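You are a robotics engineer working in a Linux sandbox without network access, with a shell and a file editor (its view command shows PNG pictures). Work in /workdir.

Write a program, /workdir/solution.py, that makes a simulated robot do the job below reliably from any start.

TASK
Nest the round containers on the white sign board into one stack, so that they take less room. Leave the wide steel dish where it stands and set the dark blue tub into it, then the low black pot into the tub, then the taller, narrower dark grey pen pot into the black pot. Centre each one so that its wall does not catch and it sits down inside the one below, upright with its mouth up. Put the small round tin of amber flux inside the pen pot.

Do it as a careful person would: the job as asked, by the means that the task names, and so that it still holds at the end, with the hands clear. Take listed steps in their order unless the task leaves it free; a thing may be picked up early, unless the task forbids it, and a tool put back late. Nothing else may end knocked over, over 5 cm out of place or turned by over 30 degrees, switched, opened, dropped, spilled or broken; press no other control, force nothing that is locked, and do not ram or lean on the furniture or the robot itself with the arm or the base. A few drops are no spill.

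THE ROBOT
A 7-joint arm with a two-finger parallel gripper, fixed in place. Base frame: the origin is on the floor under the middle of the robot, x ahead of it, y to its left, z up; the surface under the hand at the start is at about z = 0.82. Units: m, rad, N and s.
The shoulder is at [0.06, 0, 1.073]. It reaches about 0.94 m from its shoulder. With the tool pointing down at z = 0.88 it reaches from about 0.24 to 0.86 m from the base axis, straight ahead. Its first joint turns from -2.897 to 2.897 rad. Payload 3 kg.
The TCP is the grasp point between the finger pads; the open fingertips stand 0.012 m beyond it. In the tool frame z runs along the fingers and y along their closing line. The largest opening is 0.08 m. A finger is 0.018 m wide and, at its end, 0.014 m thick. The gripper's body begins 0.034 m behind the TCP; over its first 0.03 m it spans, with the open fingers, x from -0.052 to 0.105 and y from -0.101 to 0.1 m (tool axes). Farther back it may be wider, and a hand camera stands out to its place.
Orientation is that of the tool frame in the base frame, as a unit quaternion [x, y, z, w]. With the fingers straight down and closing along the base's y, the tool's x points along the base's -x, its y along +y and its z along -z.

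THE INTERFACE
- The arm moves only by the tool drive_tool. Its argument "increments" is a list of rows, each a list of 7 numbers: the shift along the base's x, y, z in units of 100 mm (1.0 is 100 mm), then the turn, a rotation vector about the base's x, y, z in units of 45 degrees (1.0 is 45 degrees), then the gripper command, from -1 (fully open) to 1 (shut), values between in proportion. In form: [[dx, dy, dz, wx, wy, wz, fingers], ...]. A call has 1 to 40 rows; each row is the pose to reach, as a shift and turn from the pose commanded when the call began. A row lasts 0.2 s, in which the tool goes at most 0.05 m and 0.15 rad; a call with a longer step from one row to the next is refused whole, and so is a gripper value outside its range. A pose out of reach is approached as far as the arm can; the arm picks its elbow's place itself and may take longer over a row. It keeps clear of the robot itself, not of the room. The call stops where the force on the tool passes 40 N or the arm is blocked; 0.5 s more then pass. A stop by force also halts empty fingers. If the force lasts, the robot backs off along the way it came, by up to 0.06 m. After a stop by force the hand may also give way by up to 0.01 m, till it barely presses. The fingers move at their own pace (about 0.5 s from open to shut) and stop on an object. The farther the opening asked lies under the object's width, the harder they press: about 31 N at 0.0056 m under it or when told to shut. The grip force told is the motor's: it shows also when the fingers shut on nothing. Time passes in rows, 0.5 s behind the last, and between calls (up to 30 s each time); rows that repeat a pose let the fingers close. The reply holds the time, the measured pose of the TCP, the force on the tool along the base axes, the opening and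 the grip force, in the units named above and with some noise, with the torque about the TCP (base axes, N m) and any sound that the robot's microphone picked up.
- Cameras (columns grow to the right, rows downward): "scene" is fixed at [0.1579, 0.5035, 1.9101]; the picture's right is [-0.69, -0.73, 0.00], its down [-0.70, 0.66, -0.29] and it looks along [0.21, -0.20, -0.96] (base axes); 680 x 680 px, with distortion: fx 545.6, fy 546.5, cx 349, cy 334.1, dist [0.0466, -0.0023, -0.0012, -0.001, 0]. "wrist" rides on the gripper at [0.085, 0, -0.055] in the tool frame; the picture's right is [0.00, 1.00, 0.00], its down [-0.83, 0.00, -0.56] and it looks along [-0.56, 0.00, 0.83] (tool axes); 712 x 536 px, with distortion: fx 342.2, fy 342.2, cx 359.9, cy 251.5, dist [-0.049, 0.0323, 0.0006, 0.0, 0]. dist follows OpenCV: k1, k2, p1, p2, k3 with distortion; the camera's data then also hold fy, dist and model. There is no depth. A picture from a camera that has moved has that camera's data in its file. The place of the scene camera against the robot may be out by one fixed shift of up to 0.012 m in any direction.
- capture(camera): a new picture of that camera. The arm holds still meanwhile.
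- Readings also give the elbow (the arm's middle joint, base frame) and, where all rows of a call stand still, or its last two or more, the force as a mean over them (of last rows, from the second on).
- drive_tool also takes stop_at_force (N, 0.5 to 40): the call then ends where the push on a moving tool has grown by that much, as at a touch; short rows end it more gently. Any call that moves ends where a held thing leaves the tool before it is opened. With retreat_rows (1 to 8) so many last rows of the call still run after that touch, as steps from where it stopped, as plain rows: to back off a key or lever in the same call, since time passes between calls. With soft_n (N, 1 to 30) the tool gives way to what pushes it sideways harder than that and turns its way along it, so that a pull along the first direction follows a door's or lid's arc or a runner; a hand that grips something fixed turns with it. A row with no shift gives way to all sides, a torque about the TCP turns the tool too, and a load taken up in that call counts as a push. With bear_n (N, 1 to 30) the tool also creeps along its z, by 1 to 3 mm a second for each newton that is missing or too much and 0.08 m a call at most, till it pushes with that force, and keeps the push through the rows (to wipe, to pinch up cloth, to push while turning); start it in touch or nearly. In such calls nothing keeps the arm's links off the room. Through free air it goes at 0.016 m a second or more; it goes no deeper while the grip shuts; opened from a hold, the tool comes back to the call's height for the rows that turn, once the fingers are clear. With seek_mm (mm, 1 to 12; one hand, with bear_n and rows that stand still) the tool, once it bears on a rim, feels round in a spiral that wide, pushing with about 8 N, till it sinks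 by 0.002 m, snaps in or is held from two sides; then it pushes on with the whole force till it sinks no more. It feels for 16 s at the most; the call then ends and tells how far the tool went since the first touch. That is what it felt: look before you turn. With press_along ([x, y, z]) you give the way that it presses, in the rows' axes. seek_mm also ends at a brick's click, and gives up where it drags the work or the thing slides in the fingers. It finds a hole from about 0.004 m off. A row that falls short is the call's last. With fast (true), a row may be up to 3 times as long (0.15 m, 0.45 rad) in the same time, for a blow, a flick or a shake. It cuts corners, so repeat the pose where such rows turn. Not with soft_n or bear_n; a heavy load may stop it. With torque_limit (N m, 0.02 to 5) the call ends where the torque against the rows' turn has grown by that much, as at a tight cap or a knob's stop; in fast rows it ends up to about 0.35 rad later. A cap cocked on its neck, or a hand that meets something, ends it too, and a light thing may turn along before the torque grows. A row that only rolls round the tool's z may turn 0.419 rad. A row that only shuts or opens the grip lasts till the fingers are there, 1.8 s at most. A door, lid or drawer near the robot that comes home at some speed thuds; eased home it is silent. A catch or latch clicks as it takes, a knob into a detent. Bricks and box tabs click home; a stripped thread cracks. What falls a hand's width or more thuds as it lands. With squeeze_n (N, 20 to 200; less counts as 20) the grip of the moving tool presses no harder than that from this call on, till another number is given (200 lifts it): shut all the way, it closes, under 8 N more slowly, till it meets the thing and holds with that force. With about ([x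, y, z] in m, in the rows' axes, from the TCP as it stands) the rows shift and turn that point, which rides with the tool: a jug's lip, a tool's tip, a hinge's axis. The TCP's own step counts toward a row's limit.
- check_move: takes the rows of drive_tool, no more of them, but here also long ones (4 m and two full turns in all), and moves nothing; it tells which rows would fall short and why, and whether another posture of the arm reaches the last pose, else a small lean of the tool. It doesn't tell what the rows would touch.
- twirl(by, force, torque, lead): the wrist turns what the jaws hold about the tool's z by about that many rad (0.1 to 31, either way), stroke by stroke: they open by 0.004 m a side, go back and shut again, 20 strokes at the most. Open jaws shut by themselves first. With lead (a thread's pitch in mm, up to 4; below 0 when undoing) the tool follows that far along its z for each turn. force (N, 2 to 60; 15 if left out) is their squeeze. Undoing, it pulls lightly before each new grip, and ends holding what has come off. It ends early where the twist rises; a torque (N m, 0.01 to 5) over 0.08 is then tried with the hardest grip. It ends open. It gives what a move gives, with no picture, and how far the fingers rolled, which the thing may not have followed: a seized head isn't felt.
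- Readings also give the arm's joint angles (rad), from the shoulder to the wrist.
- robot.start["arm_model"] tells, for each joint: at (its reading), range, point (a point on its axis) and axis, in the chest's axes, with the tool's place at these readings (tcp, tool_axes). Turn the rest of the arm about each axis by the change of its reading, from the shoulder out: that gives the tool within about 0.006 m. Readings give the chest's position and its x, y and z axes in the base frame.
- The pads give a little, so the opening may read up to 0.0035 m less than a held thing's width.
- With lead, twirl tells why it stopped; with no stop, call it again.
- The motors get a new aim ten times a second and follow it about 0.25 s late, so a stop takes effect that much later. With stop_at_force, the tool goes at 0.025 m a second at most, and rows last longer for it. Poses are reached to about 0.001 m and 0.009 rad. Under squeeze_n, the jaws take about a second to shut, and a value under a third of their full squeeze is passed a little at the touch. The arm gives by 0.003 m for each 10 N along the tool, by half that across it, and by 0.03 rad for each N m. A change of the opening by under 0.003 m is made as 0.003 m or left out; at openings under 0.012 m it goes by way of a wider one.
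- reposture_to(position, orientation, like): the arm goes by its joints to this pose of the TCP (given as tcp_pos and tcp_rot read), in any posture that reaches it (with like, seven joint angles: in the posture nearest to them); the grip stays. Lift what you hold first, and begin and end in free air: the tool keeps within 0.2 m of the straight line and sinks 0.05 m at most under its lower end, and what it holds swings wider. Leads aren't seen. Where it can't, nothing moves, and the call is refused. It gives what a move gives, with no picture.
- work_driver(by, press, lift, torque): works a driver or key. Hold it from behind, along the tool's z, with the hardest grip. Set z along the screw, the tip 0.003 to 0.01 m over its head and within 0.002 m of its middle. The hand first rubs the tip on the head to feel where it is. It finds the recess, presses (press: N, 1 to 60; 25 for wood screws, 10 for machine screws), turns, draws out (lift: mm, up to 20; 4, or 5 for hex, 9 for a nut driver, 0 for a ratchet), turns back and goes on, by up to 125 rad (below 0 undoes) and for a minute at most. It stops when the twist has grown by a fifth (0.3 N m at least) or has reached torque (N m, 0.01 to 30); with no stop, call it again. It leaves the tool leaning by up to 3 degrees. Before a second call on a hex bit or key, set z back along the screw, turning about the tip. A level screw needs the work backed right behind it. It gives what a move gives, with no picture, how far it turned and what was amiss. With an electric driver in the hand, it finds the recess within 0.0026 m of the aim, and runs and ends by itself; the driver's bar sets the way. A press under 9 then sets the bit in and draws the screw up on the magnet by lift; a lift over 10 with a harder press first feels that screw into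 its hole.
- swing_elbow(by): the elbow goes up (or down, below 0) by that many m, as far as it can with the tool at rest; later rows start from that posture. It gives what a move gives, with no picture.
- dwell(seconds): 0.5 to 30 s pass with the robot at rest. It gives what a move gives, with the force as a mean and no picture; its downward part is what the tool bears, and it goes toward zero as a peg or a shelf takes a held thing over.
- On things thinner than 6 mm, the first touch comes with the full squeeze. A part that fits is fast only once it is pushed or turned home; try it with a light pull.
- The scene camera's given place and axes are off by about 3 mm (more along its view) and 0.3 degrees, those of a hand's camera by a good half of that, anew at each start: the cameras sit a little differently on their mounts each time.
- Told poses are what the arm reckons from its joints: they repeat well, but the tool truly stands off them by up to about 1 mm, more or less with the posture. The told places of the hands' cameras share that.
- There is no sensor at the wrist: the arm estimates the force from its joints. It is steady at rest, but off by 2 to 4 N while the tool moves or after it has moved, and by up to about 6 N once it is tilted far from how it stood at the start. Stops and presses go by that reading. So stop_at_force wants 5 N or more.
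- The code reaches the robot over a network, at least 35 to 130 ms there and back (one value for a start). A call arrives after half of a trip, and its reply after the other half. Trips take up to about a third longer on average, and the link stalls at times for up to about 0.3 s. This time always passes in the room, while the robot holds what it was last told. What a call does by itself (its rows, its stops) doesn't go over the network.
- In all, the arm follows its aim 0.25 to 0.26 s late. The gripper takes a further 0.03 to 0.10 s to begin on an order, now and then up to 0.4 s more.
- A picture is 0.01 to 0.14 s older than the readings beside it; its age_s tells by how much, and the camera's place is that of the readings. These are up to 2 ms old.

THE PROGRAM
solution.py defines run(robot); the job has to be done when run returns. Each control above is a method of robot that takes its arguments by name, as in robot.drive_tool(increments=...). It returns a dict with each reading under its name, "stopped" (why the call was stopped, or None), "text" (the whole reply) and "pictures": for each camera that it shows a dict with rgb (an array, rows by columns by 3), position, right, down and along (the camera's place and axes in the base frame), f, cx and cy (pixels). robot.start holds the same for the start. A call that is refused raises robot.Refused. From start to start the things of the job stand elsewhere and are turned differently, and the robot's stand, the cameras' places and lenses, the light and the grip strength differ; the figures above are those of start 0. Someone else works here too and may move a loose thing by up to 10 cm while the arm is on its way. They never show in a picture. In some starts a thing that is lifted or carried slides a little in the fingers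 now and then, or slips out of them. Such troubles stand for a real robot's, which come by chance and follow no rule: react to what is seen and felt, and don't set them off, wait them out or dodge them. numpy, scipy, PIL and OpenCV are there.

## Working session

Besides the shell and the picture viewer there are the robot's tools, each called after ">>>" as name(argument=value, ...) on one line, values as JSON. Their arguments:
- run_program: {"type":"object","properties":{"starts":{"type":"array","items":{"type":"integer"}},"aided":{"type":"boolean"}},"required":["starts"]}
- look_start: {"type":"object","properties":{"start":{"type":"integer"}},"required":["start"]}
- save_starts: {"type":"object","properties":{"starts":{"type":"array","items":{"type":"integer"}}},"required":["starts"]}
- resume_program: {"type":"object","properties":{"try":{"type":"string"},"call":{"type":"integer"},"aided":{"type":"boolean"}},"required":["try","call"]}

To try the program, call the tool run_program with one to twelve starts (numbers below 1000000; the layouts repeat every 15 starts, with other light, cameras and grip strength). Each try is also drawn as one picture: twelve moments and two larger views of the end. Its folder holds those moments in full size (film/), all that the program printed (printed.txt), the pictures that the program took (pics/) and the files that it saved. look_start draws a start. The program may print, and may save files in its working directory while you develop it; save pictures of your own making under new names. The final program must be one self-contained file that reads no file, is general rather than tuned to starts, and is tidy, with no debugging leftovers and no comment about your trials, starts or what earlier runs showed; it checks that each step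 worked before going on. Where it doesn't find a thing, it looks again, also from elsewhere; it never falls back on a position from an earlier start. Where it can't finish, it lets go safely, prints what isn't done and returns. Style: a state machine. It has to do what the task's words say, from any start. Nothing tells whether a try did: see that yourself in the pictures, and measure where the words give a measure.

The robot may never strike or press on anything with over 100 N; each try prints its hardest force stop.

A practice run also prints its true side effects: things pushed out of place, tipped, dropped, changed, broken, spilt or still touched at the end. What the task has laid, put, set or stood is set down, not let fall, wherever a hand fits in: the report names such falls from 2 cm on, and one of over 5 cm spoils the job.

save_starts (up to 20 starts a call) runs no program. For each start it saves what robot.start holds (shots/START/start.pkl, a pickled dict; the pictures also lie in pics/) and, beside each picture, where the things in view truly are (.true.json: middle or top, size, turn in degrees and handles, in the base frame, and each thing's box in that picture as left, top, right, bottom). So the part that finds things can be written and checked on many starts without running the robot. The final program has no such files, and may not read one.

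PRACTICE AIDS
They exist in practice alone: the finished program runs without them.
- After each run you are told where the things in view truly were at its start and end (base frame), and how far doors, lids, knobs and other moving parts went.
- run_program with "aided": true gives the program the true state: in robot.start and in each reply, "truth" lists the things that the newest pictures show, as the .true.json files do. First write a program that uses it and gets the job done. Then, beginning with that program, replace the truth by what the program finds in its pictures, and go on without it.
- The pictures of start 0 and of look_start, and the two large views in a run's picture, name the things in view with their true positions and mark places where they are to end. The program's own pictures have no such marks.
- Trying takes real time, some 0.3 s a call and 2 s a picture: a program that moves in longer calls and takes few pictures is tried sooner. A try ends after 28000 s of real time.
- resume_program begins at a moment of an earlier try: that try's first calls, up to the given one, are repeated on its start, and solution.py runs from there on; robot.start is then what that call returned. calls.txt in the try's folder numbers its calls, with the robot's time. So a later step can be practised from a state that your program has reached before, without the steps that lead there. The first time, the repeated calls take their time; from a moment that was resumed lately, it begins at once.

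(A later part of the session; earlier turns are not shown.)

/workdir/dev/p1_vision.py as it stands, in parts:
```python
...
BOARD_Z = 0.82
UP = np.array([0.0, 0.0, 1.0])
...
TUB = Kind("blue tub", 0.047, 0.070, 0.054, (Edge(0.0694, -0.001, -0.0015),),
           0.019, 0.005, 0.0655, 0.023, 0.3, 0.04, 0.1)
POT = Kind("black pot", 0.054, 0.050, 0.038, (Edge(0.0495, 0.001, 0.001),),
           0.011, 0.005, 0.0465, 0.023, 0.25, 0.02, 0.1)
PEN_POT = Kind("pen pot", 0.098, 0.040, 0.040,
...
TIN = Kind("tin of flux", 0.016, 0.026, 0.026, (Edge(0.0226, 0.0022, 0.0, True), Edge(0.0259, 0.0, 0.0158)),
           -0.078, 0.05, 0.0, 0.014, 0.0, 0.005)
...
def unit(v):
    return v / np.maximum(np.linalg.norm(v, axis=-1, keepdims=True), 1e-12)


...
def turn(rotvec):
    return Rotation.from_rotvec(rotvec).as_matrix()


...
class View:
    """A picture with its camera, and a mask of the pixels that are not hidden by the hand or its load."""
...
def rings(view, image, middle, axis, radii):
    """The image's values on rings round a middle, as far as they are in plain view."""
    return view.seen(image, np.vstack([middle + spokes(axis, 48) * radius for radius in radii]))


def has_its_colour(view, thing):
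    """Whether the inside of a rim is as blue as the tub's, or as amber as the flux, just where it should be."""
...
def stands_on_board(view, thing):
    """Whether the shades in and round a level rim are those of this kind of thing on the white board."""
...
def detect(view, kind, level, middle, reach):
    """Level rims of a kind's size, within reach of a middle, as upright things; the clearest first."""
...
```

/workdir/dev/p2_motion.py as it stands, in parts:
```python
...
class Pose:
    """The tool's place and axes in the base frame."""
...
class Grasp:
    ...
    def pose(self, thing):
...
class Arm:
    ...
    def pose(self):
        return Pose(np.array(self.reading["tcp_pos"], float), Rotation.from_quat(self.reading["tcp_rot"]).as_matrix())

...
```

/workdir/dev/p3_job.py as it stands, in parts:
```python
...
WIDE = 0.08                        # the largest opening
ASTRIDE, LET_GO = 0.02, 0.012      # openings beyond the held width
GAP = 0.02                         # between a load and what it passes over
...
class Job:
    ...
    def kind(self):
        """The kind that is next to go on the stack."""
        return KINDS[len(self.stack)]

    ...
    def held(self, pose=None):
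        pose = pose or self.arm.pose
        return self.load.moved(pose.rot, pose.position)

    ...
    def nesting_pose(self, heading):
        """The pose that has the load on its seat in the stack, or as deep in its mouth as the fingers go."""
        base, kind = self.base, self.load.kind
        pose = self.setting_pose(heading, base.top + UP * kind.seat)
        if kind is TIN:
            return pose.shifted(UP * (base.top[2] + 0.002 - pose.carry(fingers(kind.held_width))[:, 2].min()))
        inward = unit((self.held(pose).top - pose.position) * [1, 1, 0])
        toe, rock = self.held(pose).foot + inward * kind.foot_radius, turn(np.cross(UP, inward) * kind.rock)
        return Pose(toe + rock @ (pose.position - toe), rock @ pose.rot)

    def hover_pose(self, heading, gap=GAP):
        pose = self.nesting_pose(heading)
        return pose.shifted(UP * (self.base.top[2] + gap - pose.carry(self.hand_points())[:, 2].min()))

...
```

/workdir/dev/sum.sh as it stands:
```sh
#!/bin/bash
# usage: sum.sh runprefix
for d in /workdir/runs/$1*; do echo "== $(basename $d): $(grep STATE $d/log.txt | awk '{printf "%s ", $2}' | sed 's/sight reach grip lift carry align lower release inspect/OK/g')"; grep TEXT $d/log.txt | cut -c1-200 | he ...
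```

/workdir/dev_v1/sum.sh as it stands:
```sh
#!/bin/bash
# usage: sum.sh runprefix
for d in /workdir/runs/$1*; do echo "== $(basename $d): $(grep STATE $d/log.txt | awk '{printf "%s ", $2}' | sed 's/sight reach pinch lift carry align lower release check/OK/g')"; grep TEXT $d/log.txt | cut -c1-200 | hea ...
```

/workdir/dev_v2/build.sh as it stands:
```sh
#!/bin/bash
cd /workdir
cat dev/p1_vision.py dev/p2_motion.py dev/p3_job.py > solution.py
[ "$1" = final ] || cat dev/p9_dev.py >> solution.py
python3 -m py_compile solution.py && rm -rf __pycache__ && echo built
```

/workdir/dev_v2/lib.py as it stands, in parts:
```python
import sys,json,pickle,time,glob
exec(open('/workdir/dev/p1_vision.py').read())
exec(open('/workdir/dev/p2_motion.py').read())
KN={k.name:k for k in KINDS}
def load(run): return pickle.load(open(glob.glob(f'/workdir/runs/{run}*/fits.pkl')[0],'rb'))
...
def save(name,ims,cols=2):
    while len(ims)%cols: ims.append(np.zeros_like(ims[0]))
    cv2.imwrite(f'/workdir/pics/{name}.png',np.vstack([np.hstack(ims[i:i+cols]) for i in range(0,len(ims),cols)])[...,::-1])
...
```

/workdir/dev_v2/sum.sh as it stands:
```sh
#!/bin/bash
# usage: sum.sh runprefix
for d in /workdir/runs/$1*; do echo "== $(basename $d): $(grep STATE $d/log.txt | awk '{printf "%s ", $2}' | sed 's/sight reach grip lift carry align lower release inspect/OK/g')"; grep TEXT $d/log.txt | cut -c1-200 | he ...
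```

```bash
cd /workdir; cat > dev/sub.py <<'EOF'
def sub(path, old, new):
    s=open(path).read(); assert s.count(old)==1,(path,old,s.count(old)); open(path,'w').write(s.replace(old,new))
def between(path, a, b, new):
    s=open(path).read(); i=s.index(a); j=s.index(b,i); open(path,'w').write(s[:i]+new+s[j:])
V,M,J='/workdir/dev/p1_vision.py','/workdir/dev/p2_motion.py','/workdir/dev/p3_job.py'
EOF
python3 - <<'EOF'
exec(open('/workdir/dev/sub.py').read())
between(J,"        inward = unit((self.held(pose).top","    def hover_pose",'''        middle = self.held(pose).middle
        rock = turn(unit(np.cross(UP, middle - pose.position)) * kind.rock)
        return Pose(middle + rock @ (pose.position - middle) + UP * kind.foot_radius * kind.rock, rock @ pose.rot)

''')
sub(J,"ASTRIDE, LET_GO = 0.02, 0.012   ","ASTRIDE, LET_GO = 0.02, 0.01    ")
sub(V,"0.019, 0.005, 0.0655","0.019, 0.004, 0.0655")
sub(V,"0.011, 0.005, 0.0465","0.011, 0.0045, 0.0465")
EOF
dev/build.sh
```

```text
built
```

>>> run_program(starts=[27,28,29,30,31,32,33,34,35,36,37,38], aided=true)

```text
start 27: the program ran to its end; ended at 154 s after 107 calls; force stops 0; side effects: none; picture: runs/024_start27/film.png
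truly, at the start (base frame, m): blue plastic tub middle [0.518, -0.308, 0.843], turned -173.0 degrees; steel parts dish middle [0.379, -0.073, 0.842], turned 77.0 degrees; black scrap pot middle [0.865, -0.199, 0.847], turned -98.0 degrees; pen pot middle [0.61, 0.3, 0.869], turned 26.0 degrees; tin of rosin flux middle [0.754, 0.207, 0.828], turned -137.0 degrees
truly, at the end (base frame, m): blue plastic tub middle [0.382, -0.075, 0.859], turned 135.0 degrees; steel parts dish middle [0.379, -0.073, 0.842], turned 77.0 degrees; black scrap pot middle [0.379, -0.075, 0.866], turned 21.0 degrees; pen pot middle [0.379, -0.075, 0.913], turned -86.0 degrees; tin of rosin flux middle [0.379, -0.076, 0.876], turned -87.0 degrees; black smartphone side button middle [0.685, -0.117, 0.825], slid to -0.0 (shut 0.0, open 0.001); black smartphone middle [0.693, -0.073, 0.825], turned -134.0 degrees
truly, parts that move: black smartphone side button slides from 0 (shut) to 1 (open) mm: -0 at the start, -0 to -0 on the way, -0 at the end
Done: the tub, the black pot and the pen pot are nested in the dish, with the tin inside.

start 28: the program ran to its end; ended at 203 s after 136 calls; force stops 0; side effects: none; picture: runs/024_start28/film.png
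truly, at the start (base frame, m): blue plastic tub middle [0.378, -0.126, 0.844], turned 117.0 degrees; steel parts dish middle [0.329, 0.191, 0.842], turned 121.0 degrees; black scrap pot middle [0.843, -0.012, 0.847], turned 116.0 degrees; pen pot middle [0.498, 0.505, 0.87], turned -85.0 degrees; tin of rosin flux middle [0.822, 0.403, 0.828], turned 8.0 degrees; black smartphone middle [0.643, 0.127, 0.825], turned -134.0 degrees
truly, at the end (base frame, m): blue plastic tub middle [0.331, 0.192, 0.859], turned 173.0 degrees; steel parts dish middle [0.329, 0.191, 0.842], turned 121.0 degrees; black scrap pot middle [0.327, 0.19, 0.866], turned -119.0 degrees; pen pot middle [0.327, 0.191, 0.912], turned -29.0 degrees; tin of rosin flux middle [0.764, 0.45, 0.828], turned 8.0 degrees; blue backing liner middle [0.485, -0.29, 0.829], its own corners [[0.412, -0.279, 0.826], [0.83, -0.154, 0.823], [0.83, -0.154, 0.829], [0.411, -0.283, 0.822]], 99% lying open; self-adhesive light strip middle [0.483, -0.29, 0.829], its own corners [[0.452, -0.295, 0.821], [0.831, -0.155, 0.823], [0.831, -0.155, 0.829], [0.45, -0.3, 0.821]], 98% lying open; curled blue liner scrap middle [0.355, -0.319, 0.834], its own corners [[0.388, -0.392, 0.837], [0.385, -0.289, 0.829], [0.389, -0.287, 0.827], [0.388, -0.387, 0.837]], 66% lying open
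truly, parts that move: black smartphone side button slides from 0 (shut) to 1 (open) mm: -0 at the start, -0 to -0 on the way, -0 at the end
Not done: the tin of flux wasn't found standing on the board. Still to be nested: tin of flux.

start 29: the program ran to its end; ended at 77 s after 54 calls; force stops 0; side effects: none; picture: runs/024_start29/film.png
truly, at the start (base frame, m): blue plastic tub middle [0.5, 0.09, 0.845], turned -73.0 degrees; steel parts dish middle [0.375, 0.356, 0.841], turned -91.0 degrees; black scrap pot middle [0.674, 0.409, 0.847], turned -21.0 degrees; pen pot middle [0.27, 0.519, 0.87], turned -113.0 degrees; tin of rosin flux middle [0.277, 0.666, 0.828], turned 115.0 degrees; black smartphone middle [0.542, 0.509, 0.825], turned -89.0 degrees
truly, at the end (base frame, m): blue plastic tub middle [0.361, 0.356, 0.873], turned -24.0 degrees; steel parts dish middle [0.375, 0.356, 0.841], turned -92.0 degrees; black scrap pot middle [0.377, 0.355, 0.877], turned 18.0 degrees; pen pot middle [0.27, 0.519, 0.87], turned -113.0 degrees; tin of rosin flux middle [0.277, 0.666, 0.828], turned 115.0 degrees; black smartphone side button middle [0.567, 0.472, 0.825], slid to -0.0 (shut 0.0, open 0.001); black smartphone middle [0.542, 0.509, 0.825], turned -89.0 degrees
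truly, parts that move: black smartphone side button slides from 0 (shut) to 1 (open) mm: -0 at the start, -0 to -0 on the way, -0 at the end
Not done: the blue tub wasn't found in the stack. Still to be nested: black pot, pen pot, tin of flux.

start 30: the program ran to its end; ended at 37 s after 23 calls; force stops 0; side effects: none; picture: runs/024_start30/film.png
truly, at the start (base frame, m): blue plastic tub middle [0.636, 0.212, 0.843], turned -45.0 degrees; steel parts dish middle [0.426, 0.118, 0.842], turned 176.0 degrees; black scrap pot middle [0.728, 0.305, 0.847], turned -46.0 degrees; pen pot middle [0.146, 0.61, 0.869], turned -157.0 degrees; tin of rosin flux middle [0.442, 0.759, 0.828], turned 101.0 degrees; curled blue liner scrap middle [0.689, -0.046, 0.834], its own corners [[0.764, -0.073, 0.837], [0.689, -0.002, 0.829], [0.69, 0.002, 0.827], [0.76, -0.07, 0.837]], 66% lying open; self-adhesive light strip middle [0.759, 0.066, 0.829], its own corners [[0.74, 0.041, 0.821], [0.909, 0.407, 0.823], [0.909, 0.407, 0.829], [0.742, 0.036, 0.821]], 98% lying open; blue backing liner middle [0.76, 0.067, 0.829], its own corners [[0.701, 0.023, 0.826], [0.908, 0.408, 0.823], [0.908, 0.408, 0.829], [0.703, 0.02, 0.822]], 99% lying open
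truly, at the end (base frame, m): blue plastic tub middle [0.636, 0.212, 0.843], turned -45.0 degrees; steel parts dish middle [0.426, 0.118, 0.842], turned 176.0 degrees; black scrap pot middle [0.728, 0.305, 0.847], turned -46.0 degrees; pen pot middle [0.146, 0.61, 0.869], turned -157.0 degrees; tin of rosin flux middle [0.442, 0.759, 0.828], turned 101.0 degrees
truly, parts that move: black smartphone side button slides from 0 (shut) to 1 (open) mm: -0 at the start, -0 to -0 on the way, -0 at the end
Not done: the blue tub wasn't found standing on the board. Still to be nested: blue tub, black pot, pen pot, tin of flux.

start 31: the program ran to its end; ended at 149 s after 101 calls; force stops 0; side effects: none; picture: runs/024_start31/film.png
truly, at the start (base frame, m): blue plastic tub middle [0.503, 0.056, 0.844], turned -167.0 degrees; steel parts dish middle [0.263, 0.293, 0.841], turned 151.0 degrees; black scrap pot middle [0.713, 0.382, 0.847], turned -154.0 degrees; pen pot middle [0.402, 0.411, 0.869], turned 109.0 degrees; tin of rosin flux middle [0.41, 0.774, 0.828], turned 89.0 degrees
truly, at the end (base frame, m): blue plastic tub middle [0.265, 0.291, 0.857], turned -95.0 degrees; steel parts dish middle [0.263, 0.293, 0.841], turned 151.0 degrees; black scrap pot middle [0.263, 0.29, 0.865], turned -96.0 degrees; pen pot middle [0.263, 0.29, 0.912], turned 63.0 degrees; tin of rosin flux middle [0.264, 0.289, 0.875], turned -29.0 degrees
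truly, parts that move: black smartphone side button slides from 0 (shut) to 1 (open) mm: -0 at the start, -0 to -0 on the way, -0 at the end
Done: the tub, the black pot and the pen pot are nested in the dish, with the tin inside.

start 32: the program ran to its end; ended at 142 s after 104 calls; force stops 0; side effects: none; picture: runs/024_start32/film.png
truly, at the start (base frame, m): blue plastic tub middle [0.54, 0.106, 0.845], turned 46.0 degrees; steel parts dish middle [0.349, 0.228, 0.842], turned -156.0 degrees; black scrap pot middle [0.735, 0.389, 0.847], turned -34.0 degrees; pen pot middle [0.213, 0.536, 0.87], turned -170.0 degrees; tin of rosin flux middle [0.239, 0.704, 0.828], turned -59.0 degrees
truly, at the end (base frame, m): blue plastic tub middle [0.353, 0.228, 0.859], turned 95.0 degrees; steel parts dish middle [0.35, 0.228, 0.842], turned -156.0 degrees; black scrap pot middle [0.351, 0.23, 0.866], turned 27.0 degrees; pen pot middle [0.351, 0.23, 0.913], turned 122.0 degrees; tin of rosin flux middle [0.353, 0.232, 0.876], turned -108.0 degrees; black smartphone middle [0.542, 0.509, 0.825], turned -89.0 degrees
truly, parts that move: black smartphone side button slides from 0 (shut) to 1 (open) mm: -0 at the start, -0 to -0 on the way, -0 at the end
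Done: the tub, the black pot and the pen pot are nested in the dish, with the tin inside.

start 33: the program ran to its end; ended at 142 s after 101 calls; force stops 0; side effects: none; picture: runs/024_start33/film.png
truly, at the start (base frame, m): blue plastic tub middle [0.53, 0.207, 0.843], turned -121.0 degrees; steel parts dish middle [0.334, 0.337, 0.841], turned -137.0 degrees; black scrap pot middle [0.761, 0.535, 0.847], turned -139.0 degrees; pen pot middle [0.207, 0.566, 0.87], turned -177.0 degrees; tin of rosin flux middle [0.414, 0.762, 0.828], turned -65.0 degrees; curled blue liner scrap middle [0.618, -0.045, 0.834], its own corners [[0.693, -0.073, 0.837], [0.618, -0.002, 0.829], [0.619, 0.002, 0.827], [0.689, -0.07, 0.837]], 66% lying open; self-adhesive light strip middle [0.688, 0.066, 0.829], its own corners [[0.67, 0.041, 0.821], [0.838, 0.408, 0.823], [0.838, 0.408, 0.829], [0.672, 0.036, 0.821]], 98% lying open; blue backing liner middle [0.689, 0.067, 0.829], its own corners [[0.63, 0.023, 0.826], [0.837, 0.408, 0.823], [0.837, 0.408, 0.829], [0.632, 0.02, 0.822]], 99% lying open
truly, at the end (base frame, m): blue plastic tub middle [0.334, 0.334, 0.857], turned -85.0 degrees; steel parts dish middle [0.334, 0.337, 0.841], turned -137.0 degrees; black scrap pot middle [0.33, 0.335, 0.865], turned -13.0 degrees; pen pot middle [0.331, 0.334, 0.911], turned 156.0 degrees; tin of rosin flux middle [0.33, 0.335, 0.874], turned -172.0 degrees; black smartphone middle [0.506, 0.474, 0.825], turned -89.0 degrees; black smartphone side button middle [0.532, 0.437, 0.825], slid to -0.0 (shut 0.0, open 0.001)
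truly, parts that move: black smartphone side button slides from 0 (shut) to 1 (open) mm: -0 at the start, -0 to -0 on the way, -0 at the end
Done: the tub, the black pot and the pen pot are nested in the dish, with the tin inside.

start 34: the program ran to its end; ended at 145 s after 105 calls; force stops 0; side effects: none; picture: runs/024_start34/film.png
truly, at the start (base frame, m): blue plastic tub middle [0.616, 0.355, 0.844], turned 49.0 degrees; steel parts dish middle [0.324, 0.415, 0.842], turned 21.0 degrees; black scrap pot middle [0.51, 0.536, 0.847], turned 63.0 degrees; pen pot middle [0.138, 0.573, 0.869], turned 70.0 degrees; tin of rosin flux middle [-0.007, 0.865, 0.828], turned -101.0 degrees
truly, at the end (base frame, m): blue plastic tub middle [0.324, 0.416, 0.858], turned 93.0 degrees; steel parts dish middle [0.324, 0.415, 0.842], turned 22.0 degrees; black scrap pot middle [0.32, 0.421, 0.866], turned 70.0 degrees; pen pot middle [0.32, 0.421, 0.912], turned 44.0 degrees; tin of rosin flux middle [0.321, 0.421, 0.875], turned 133.0 degrees; black smartphone middle [0.323, 0.693, 0.825], turned -44.0 degrees
truly, parts that move: black smartphone side button slides from 0 (shut) to 1 (open) mm: -0 at the start, -0 to -0 on the way, -0 at the end
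Done: the tub, the black pot and the pen pot are nested in the dish, with the tin inside.

start 35: the program ran to its end; ended at 138 s after 102 calls; force stops 0; side effects: none; picture: runs/024_start35/film.png
truly, at the start (base frame, m): blue plastic tub middle [0.364, 0.326, 0.843], turned -101.0 degrees; steel parts dish middle [0.182, 0.5, 0.842], turned 76.0 degrees; black scrap pot middle [0.663, 0.585, 0.847], turned -140.0 degrees; pen pot middle [0.07, 0.695, 0.87], turned 96.0 degrees; tin of rosin flux middle [0.325, 0.767, 0.828], turned 71.0 degrees
truly, at the end (base frame, m): blue plastic tub middle [0.184, 0.498, 0.858], turned -78.0 degrees; steel parts dish middle [0.182, 0.5, 0.842], turned 76.0 degrees; black scrap pot middle [0.183, 0.499, 0.866], turned -72.0 degrees; pen pot middle [0.183, 0.499, 0.912], turned 84.0 degrees; tin of rosin flux middle [0.185, 0.495, 0.875], turned 106.0 degrees; black smartphone middle [0.436, 0.544, 0.825], turned -89.0 degrees; black smartphone side button middle [0.461, 0.507, 0.825], slid to -0.0 (shut 0.0, open 0.001)
truly, parts that move: black smartphone side button slides from 0 (shut) to 1 (open) mm: -0 at the start, -0 to -0 on the way, -0 at the end
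Done: the tub, the black pot and the pen pot are nested in the dish, with the tin inside.

start 36: the program ran to its end; ended at 155 s after 101 calls; force stops 0; side effects: none; picture: runs/024_start36/film.png
truly, at the start (base frame, m): blue plastic tub middle [0.629, 0.037, 0.844], turned -104.0 degrees; steel parts dish middle [0.386, 0.357, 0.841], turned 153.0 degrees; black scrap pot middle [0.784, 0.294, 0.847], turned 38.0 degrees; pen pot middle [0.259, 0.263, 0.869], turned -52.0 degrees; tin of rosin flux middle [0.446, 0.763, 0.828], turned -180.0 degrees
truly, at the end (base frame, m): blue plastic tub middle [0.386, 0.356, 0.857], turned -127.0 degrees; steel parts dish middle [0.386, 0.357, 0.841], turned 153.0 degrees; black scrap pot middle [0.384, 0.353, 0.865], turned -25.0 degrees; pen pot middle [0.385, 0.353, 0.912], turned -97.0 degrees; tin of rosin flux middle [0.386, 0.353, 0.875], turned 83.0 degrees; black smartphone middle [0.612, 0.438, 0.825], turned -89.0 degrees
truly, parts that move: black smartphone side button slides from 0 (shut) to 1 (open) mm: -0 at the start, -0 to -0 on the way, -0 at the end
Done: the tub, the black pot and the pen pot are nested in the dish, with the tin inside.

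start 37: the program ran to its end; ended at 146 s after 101 calls; force stops 0; side effects: none; picture: runs/024_start37/film.png
truly, at the start (base frame, m): blue plastic tub middle [0.463, 0.131, 0.844], turned -55.0 degrees; steel parts dish middle [0.365, 0.281, 0.841], turned -48.0 degrees; black scrap pot middle [0.708, 0.444, 0.847], turned 22.0 degrees; pen pot middle [0.115, 0.648, 0.869], turned 138.0 degrees; tin of rosin flux middle [0.46, 0.762, 0.828], turned -135.0 degrees; black smartphone side button middle [0.532, 0.437, 0.825], slid to -0.0 (shut 0.0, open 0.001); black smartphone middle [0.506, 0.474, 0.825], turned -89.0 degrees
truly, at the end (base frame, m): blue plastic tub middle [0.366, 0.278, 0.857], turned -5.0 degrees; steel parts dish middle [0.365, 0.281, 0.841], turned -48.0 degrees; black scrap pot middle [0.363, 0.279, 0.865], turned 58.0 degrees; pen pot middle [0.363, 0.279, 0.912], turned 95.0 degrees; tin of rosin flux middle [0.363, 0.277, 0.875], turned 112.0 degrees; black smartphone side button middle [0.532, 0.437, 0.825], slid to -0.0 (shut 0.0, open 0.001); black smartphone middle [0.506, 0.474, 0.825], turned -89.0 degrees
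truly, parts that move: black smartphone side button slides from 0 (shut) to 1 (open) mm: -0 at the start, -0 to -0 on the way, -0 at the end
Done: the tub, the black pot and the pen pot are nested in the dish, with the tin inside.

start 38: the program ran to its end; ended at 145 s after 99 calls; force stops 0; side effects: none; picture: runs/024_start38/film.png
truly, at the start (base frame, m): blue plastic tub middle [0.606, 0.077, 0.843], turned 70.0 degrees; steel parts dish middle [0.24, 0.243, 0.841], turned -155.0 degrees; black scrap pot middle [0.73, 0.25, 0.847], turned 38.0 degrees; pen pot middle [0.146, 0.434, 0.869], turned -93.0 degrees; tin of rosin flux middle [0.27, 0.645, 0.828], turned -136.0 degrees
truly, at the end (base frame, m): blue plastic tub middle [0.242, 0.244, 0.857], turned -149.0 degrees; steel parts dish middle [0.24, 0.243, 0.841], turned -155.0 degrees; black scrap pot middle [0.238, 0.238, 0.865], turned 153.0 degrees; pen pot middle [0.238, 0.239, 0.912], turned -48.0 degrees; tin of rosin flux middle [0.238, 0.24, 0.875], turned 115.0 degrees; black smartphone middle [0.577, 0.403, 0.825], turned -89.0 degrees
truly, parts that move: black smartphone side button slides from 0 (shut) to 1 (open) mm: -0 at the start, -0 to -0 on the way, -0 at the end
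Done: the tub, the black pot and the pen pot are nested in the dish, with the tin inside.
```

```bash
cd /workdir; dev/sum.sh 024; L(){ cut -c1-190 runs/$1/log.txt | sed 's/ q=\[[^]]*\]//' | grep -v TEXT; }; echo ---28; L 024_start28 | awk '/STATE sight tin/{p=1} p' | grep -v "  mv" | head -30; echo ---29; L 024_start29 | awk '/STATE align black/{p=1} p' | head -40; echo ---30; L 024_start30 | head -12
```

```text
== 024_start27: survey inspect OK OK OK OK park 
== 024_start28: survey inspect sight reach grip lift carry align put_back recover inspect OK OK OK sight reach recover inspect sight give_up park 
   TEXT ["out of reach, approached as far as the arm can: row 28 (row 28: the arm would meet the robot's body; short by 0.017 m and 0.087 rad)"]
   TEXT ["out of reach, approached as far as the arm can: row 2 (row 2: the arm would meet the robot's body; short by 0.012 m and 0.017 rad)"]
== 024_start29: survey inspect OK OK give_up park 
== 024_start30: survey inspect sight give_up park 
== 024_start31: survey inspect OK OK OK OK park 
== 024_start32: survey inspect OK OK OK OK park 
== 024_start33: survey inspect OK OK OK OK park 
== 024_start34: survey inspect OK OK OK OK park 
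   TEXT ['heard: thud']
== 024_start35: survey inspect OK OK OK OK park 
   TEXT ['heard: thud']
== 024_start36: survey inspect OK OK OK OK park 
   TEXT ['heard: thud']
== 024_start37: survey inspect OK OK OK OK park 
   TEXT ['heard: thud']
== 024_start38: survey inspect OK OK OK OK park 
---28
STATE sight tin of flux t=151
  FIT#43 sight tin of flux sup=0.93 top=[0.8222 0.403  0.8361] tilt=0.9 d=[-0.8 -0.   0.1] err=[ 0.1 -0.1  0.1] ttilt=0
STATE reach tin of flux t=156
  TRUE tin of flux [0.764, 0.45, 0.828] tilt 0 z [0.82, 0.836]
  FIT#44 reach tin of flux sup=0.00 top=[0.8222 0.403  0.8361] tilt=0.9 d=[-0.  0.  0.] err=[ 58.1 -47.    0.1] ttilt=0
  grasp [3.63 0.   0.42 0.  ] shift [ 2.8  0.6 -1.9]
STATE recover tin of flux t=165
STATE inspect tin of flux t=168
  FIT#45 inspect tin of flux sup=0.24 top=[0.3301 0.1941 0.8838] tilt=0.8 d=[3.8 3.4 0.1] err=[-434.  -256.    47.8] ttilt=0
  FIT#46 inspect pen pot sup=0.80 top=[0.3265 0.1909 0.9612] tilt=0.2 d=[ 0.   0.1 -0.6] err=[-0.7 -0.1  0.2] ttilt=0
STATE sight tin of flux t=175
STATE give_up tin of flux t=201
STATE park tin of flux t=201
---29
STATE align black pot t=58
  TRUE black pot [0.372, 0.355, 0.952] tilt 6 z [0.918, 0.987]
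  FIT#16 align black pot sup=0.92 top=[0.3739 0.3545 0.9786] tilt=5.8 d=[-0.3 -0.1  0.1] err=[-0.7  0.2 -0.3] ttilt=6
  FIT#17 align black pot sup=0.92 top=[0.3739 0.3545 0.9786] tilt=5.8 d=[-0.3 -0.1  0.1] err=[-0.7  0.2 -0.3] ttilt=6
  FIT#18 align blue tub sup=0.87 top=[0.3719 0.355  0.8803] tilt=1.1 d=[-0.3 -0.2  0.1] err=[-0.9  0.4 -0.2] ttilt=0
   mv n=3  p=[0.3336, 0.3683, 0.9514] w=0.0031 F=[-1.2, 0.9, 0.1] 
  TRUE black pot [0.373, 0.355, 0.932] tilt 6 z [0.898, 0.966]
  FIT#19 align black pot sup=0.94 top=[0.375  0.3539 0.9581] tilt=5.8 d=[-0.4 -0.1 -0.4] err=[-0.5 -0.1 -0.7] ttilt=6
  FIT#20 align black pot sup=0.88 top=[0.3761 0.3549 0.9581] tilt=6.1 d=[ 0.7  1.  -0.4] err=[ 0.3  0.7 -0.8] ttilt=6
  FIT#21 align blue tub sup=0.86 top=[0.3717 0.3551 0.8798] tilt=1.4 d=[-0.2  0.1 -0.5] err=[-0.9  0.6 -0.7] ttilt=0
   mv n=1  p=[0.3324, 0.3689, 0.9504] w=0.0031 F=[-0.8, 1.0, 0.6] 
STATE lower black pot t=61
   mv n=11 6 p=[0.3325, 0.3684, 0.8958] w=0.0031 F=[0.2, -0.2, -0.4] 
   mv n=8 6 p=[0.3333, 0.3688, 0.8866] w=0.0031 F=[1.1, 1.5, 3.3] 
STATE release black pot t=66
   mv n=3  p=[0.3337, 0.3682, 0.8848] w=0.0139 F=[3.2, 0.4, 1.2] 
   mv n=5  p=[0.3316, 0.3699, 0.9256] w=0.0139 F=[-0.1, 1.3, -0.1] 
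STATE inspect black pot t=69
   mv n=2  p=[0.3314, 0.3696, 0.9505] w=0.0799 F=[0.5, 1.4, 0.4] 
   mv n=4  p=[0.3716, 0.3552, 0.9814] w=0.0799 F=[-1.6, 0.2, 0.4] 
  TRUE blue tub [0.361, 0.356, 0.873] tilt 17 z [0.824, 0.922] | black pot [0.377, 0.355, 0.877] tilt 17 z [0.832, 0.921]
  FIT#22 inspect black pot sup=0.38 top=[0.3727 0.3539 0.8936] tilt=3.1 d=[ 1.2 -1.   2.8] err=[ -5.2   0.1 -10.4] ttilt=17
  FIT#23 inspect black pot sup=0.35 top=[0.3793 0.3596 0.8893] tilt=1.0 d=[-1.2 -1.4 -1.5] err=[  2.8   4.7 -14.7] ttilt=17
  FIT#24 inspect black pot sup=0.46 top=[0.373  0.3368 0.8929] tilt=3.3 d=[-6.5 -5.2  2.1] err=[ -2.7 -17.3 -11. ] ttilt=17
  FIT#25 inspect blue tub sup=0.54 top=[0.3679 0.3576 0.8797] tilt=2.2 d=[-3.8  2.4 -0.1] err=[  6.3   2.3 -16.7] ttilt=17
  FIT#26 inspect blue tub sup=0.56 top=[0.3676 0.3576 0.8803] tilt=2.2 d=[-1.  -0.5  0.5] err=[  6.    2.2 -16.2] ttilt=17
STATE give_up black pot t=72
STATE park black pot t=72
   mv n=9  p=[0.3711, 0.355, 1.1497] w=0.0799 F=[-1.6, -1.2, -0.6] 
   mv n=1  p=[0.3716, 0.3553, 1.1497] w=0.0799 F=[0.0, -0.7, -0.5] 
---30
STATE survey blue tub t=0
STATE inspect blue tub t=0
   mv n=6  p=[0.4269, 0.125, 1.0031] w=0.0801 F=[-0.7, -0.7, 0.7] 
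   mv n=2  p=[0.4272, 0.1248, 0.9709] w=0.0801 F=[-0.5, -0.4, 1.4] 
  TRUE steel dish [0.426, 0.118, 0.842] tilt 1 z [0.819, 0.865] | blue tub [0.636, 0.212, 0.843] tilt 0 z [0.82, 0.867] | black pot [0.728, 0.305, 0.847] tilt 0 z [0.82, 0.874] | pen pot [0.
  FIT#0 inspect steel dish sup=0.93 top=[0.4256 0.1165 0.8624] tilt=1.7 d=[-1.4 -8.5  0.4] err=[-0.  -1.  -0.6] ttilt=1
STATE sight blue tub t=5
   mv n=8  p=[0.6364, 0.2221, 0.9572] w=0.0801 F=[0.6, -0.6, 1.1] 
   mv n=11  p=[0.4308, 0.2543, 1.1998] w=0.0801 F=[0.1, 0.2, -0.1] 
   mv n=10  p=[0.51, -0.0002, 1.1997] w=0.0801 F=[0.1, -0.7, 0.4] 
   mv n=19  p=[0.223, 0.4193, 1.2004] w=0.0801 F=[-0.2, -0.8, -0.8] 
   mv n=27  p=[0.4317, -0.2543, 1.1999] w=0.0801 F=[-1.2, -1.5, 0.5] 
```

```bash
cd /workdir; cat >> dev/lib.py <<'EOF'
def pic(path):
    d=json.load(open(path.replace('.png','.json'))); d['rgb']=cv2.imread(path)[...,::-1].copy(); return d
EOF
ls runs/024_start30/pics | grep png | tr '\n' ' '; echo; ls runs/024_start28/pics | grep png | tail -14 | tr '\n' ' '; echo; cut -c1-190 runs/024_start28/log.txt | sed -n 6,34p | grep -v "mv n=[1-5] "; python3 - <<'EOF'
exec(open('/workdir/dev/lib.py').read())
a=sorted(glob.glob('runs/024_start30/pics/*wrist.png'))[2]
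b=sorted(glob.glob('runs/024_start28/pics/*wrist.png'))[-6]
c=sorted(glob.glob('runs/024_start29/pics/*wrist.png'))[-1]
d=sorted(glob.glob('runs/024_start28/pics/*wrist.png'))[5]
print(a,b,c,d)
save('a',[pic(x)['rgb'] for x in (a,b,c,d)])
for p,k,m in((a,TUB,(0.636,0.212)),(b,TIN,(0.764,0.45))):
    v=View(pic(p))
    for t in detect(v,k,BOARD_Z+k.height,m,0.14)[:3]: print(k.name,t.top,has_its_colour(v,t),stands_on_board(v,t), np.percentile(rings(v,v.warmth,t.top,UP,k.edges[0].radius*np.array([.75,.82,.89])),[10,30,50,70]))
EOF
```

```text
000_scene.png 000_wrist.png 003_wrist.png 004_scene.png 006_wrist.png 009_wrist.png 010_scene.png 012_wrist.png 013_scene.png 015_wrist.png 016_scene.png 019_wrist.png 020_scene.png 023_wrist.png 024_scene.png 
132_wrist.png 137_wrist.png 138_scene.png 140_wrist.png 142_wrist.png 143_scene.png 145_wrist.png 146_scene.png 148_wrist.png 149_scene.png 151_wrist.png 152_scene.png 154_wrist.png 155_scene.png 
   mv n=8  p=[0.3252, 0.1859, 1.0113] w=0.0800 F=[2.1, -2.6, -1.2] q=[0.39, -0.68, 0.23, 2.86, 0.19, 0.93, -0.15] 
  FIT#0 inspect steel dish sup=0.89 top=[0.3284 0.1918 0.8628] tilt=1.2 d=[3.4 4.8 0.8] err=[-0.4  0.4 -0.2] ttilt=1
STATE sight blue tub t=10
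   mv n=12  p=[0.3779, -0.1327, 0.9573] w=0.0800 F=[1.9, 0.4, 0.5] q=[-0.33, -0.47, -0.08, 2.88, -0.06, 0.69, 0.04] 
  FIT#1 sight blue tub sup=1.00 top=[ 0.3779 -0.1254  0.867 ] tilt=1.0 d=[ 0.9 -0.4 -0. ] err=[-0.5  0.5 -0.5] ttilt=1
STATE reach blue tub t=15
  FIT#2 reach blue tub sup=0.87 top=[ 0.3783 -0.1274  0.8669] tilt=0.8 d=[ 0.4 -2.1 -0. ] err=[ 0.  -1.5 -0.6] ttilt=1
  grasp [-0.72  1.    0.    0.  ] shift [ 2.6  0.7 -2. ]
STATE grip blue tub t=18
   mv n=7 7 p=[0.42, -0.0814, 0.8555] w=0.0238 F=[-0.1, -0.1, 0.8] q=[-0.42, 0.01, 0.26, 2.69, -0.43, 0.66, 0.94] 
STATE lift blue tub t=23
  TRUE blue tub [0.375, -0.125, 0.876] tilt 6 z [0.842, 0.909]
  FIT#3 lift blue tub sup=0.71 top=[ 0.3797 -0.126   0.8948] tilt=6.7 d=[0.8 1.8 3.1] err=[ 2.5 -2.6 -4.5] ttilt=6
  FIT#4 lift blue tub sup=0.84 top=[ 0.3755 -0.1258  0.8969] tilt=6.0 d=[-3.4  2.   5.1] err=[-1.3 -2.5 -2.5] ttilt=6
STATE carry blue tub t=24
   mv n=13  p=[0.3474, 0.2511, 0.9734] w=0.0051 F=[1.2, 0.2, -0.8] q=[0.14, -0.38, 0.62, 2.66, 0.19, 0.89, 0.84] 
STATE align blue tub t=29
  TRUE blue tub [0.329, 0.198, 0.938] tilt 17 z [0.888, 0.989]
  FIT#5 align blue tub sup=0.49 top=[0.3272 0.1882 0.9717] tilt=11.5 d=[-1.3 -1.  -4.2] err=[ 1.4 -6.4 10.6] ttilt=17
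  FIT#6 align blue tub sup=0.51 top=[0.3272 0.1882 0.9716] tilt=11.6 d=[-1.3 -1.  -4.2] err=[ 1.5 -6.4 10.6] ttilt=17
STATE put_back blue tub t=29
runs/024_start30/pics/006_wrist.png runs/024_start28/pics/140_wrist.png runs/024_start29/pics/063_wrist.png runs/024_start28/pics/016_wrist.png
blue tub [0.634 0.211 0.867] True False [-0.34859838 -0.29199837 -0.26398271 -0.23761551]
tin of flux [0.768 0.451 0.836] False True [0.15929572 0.23529026 0.2532555  0.28290614]
```

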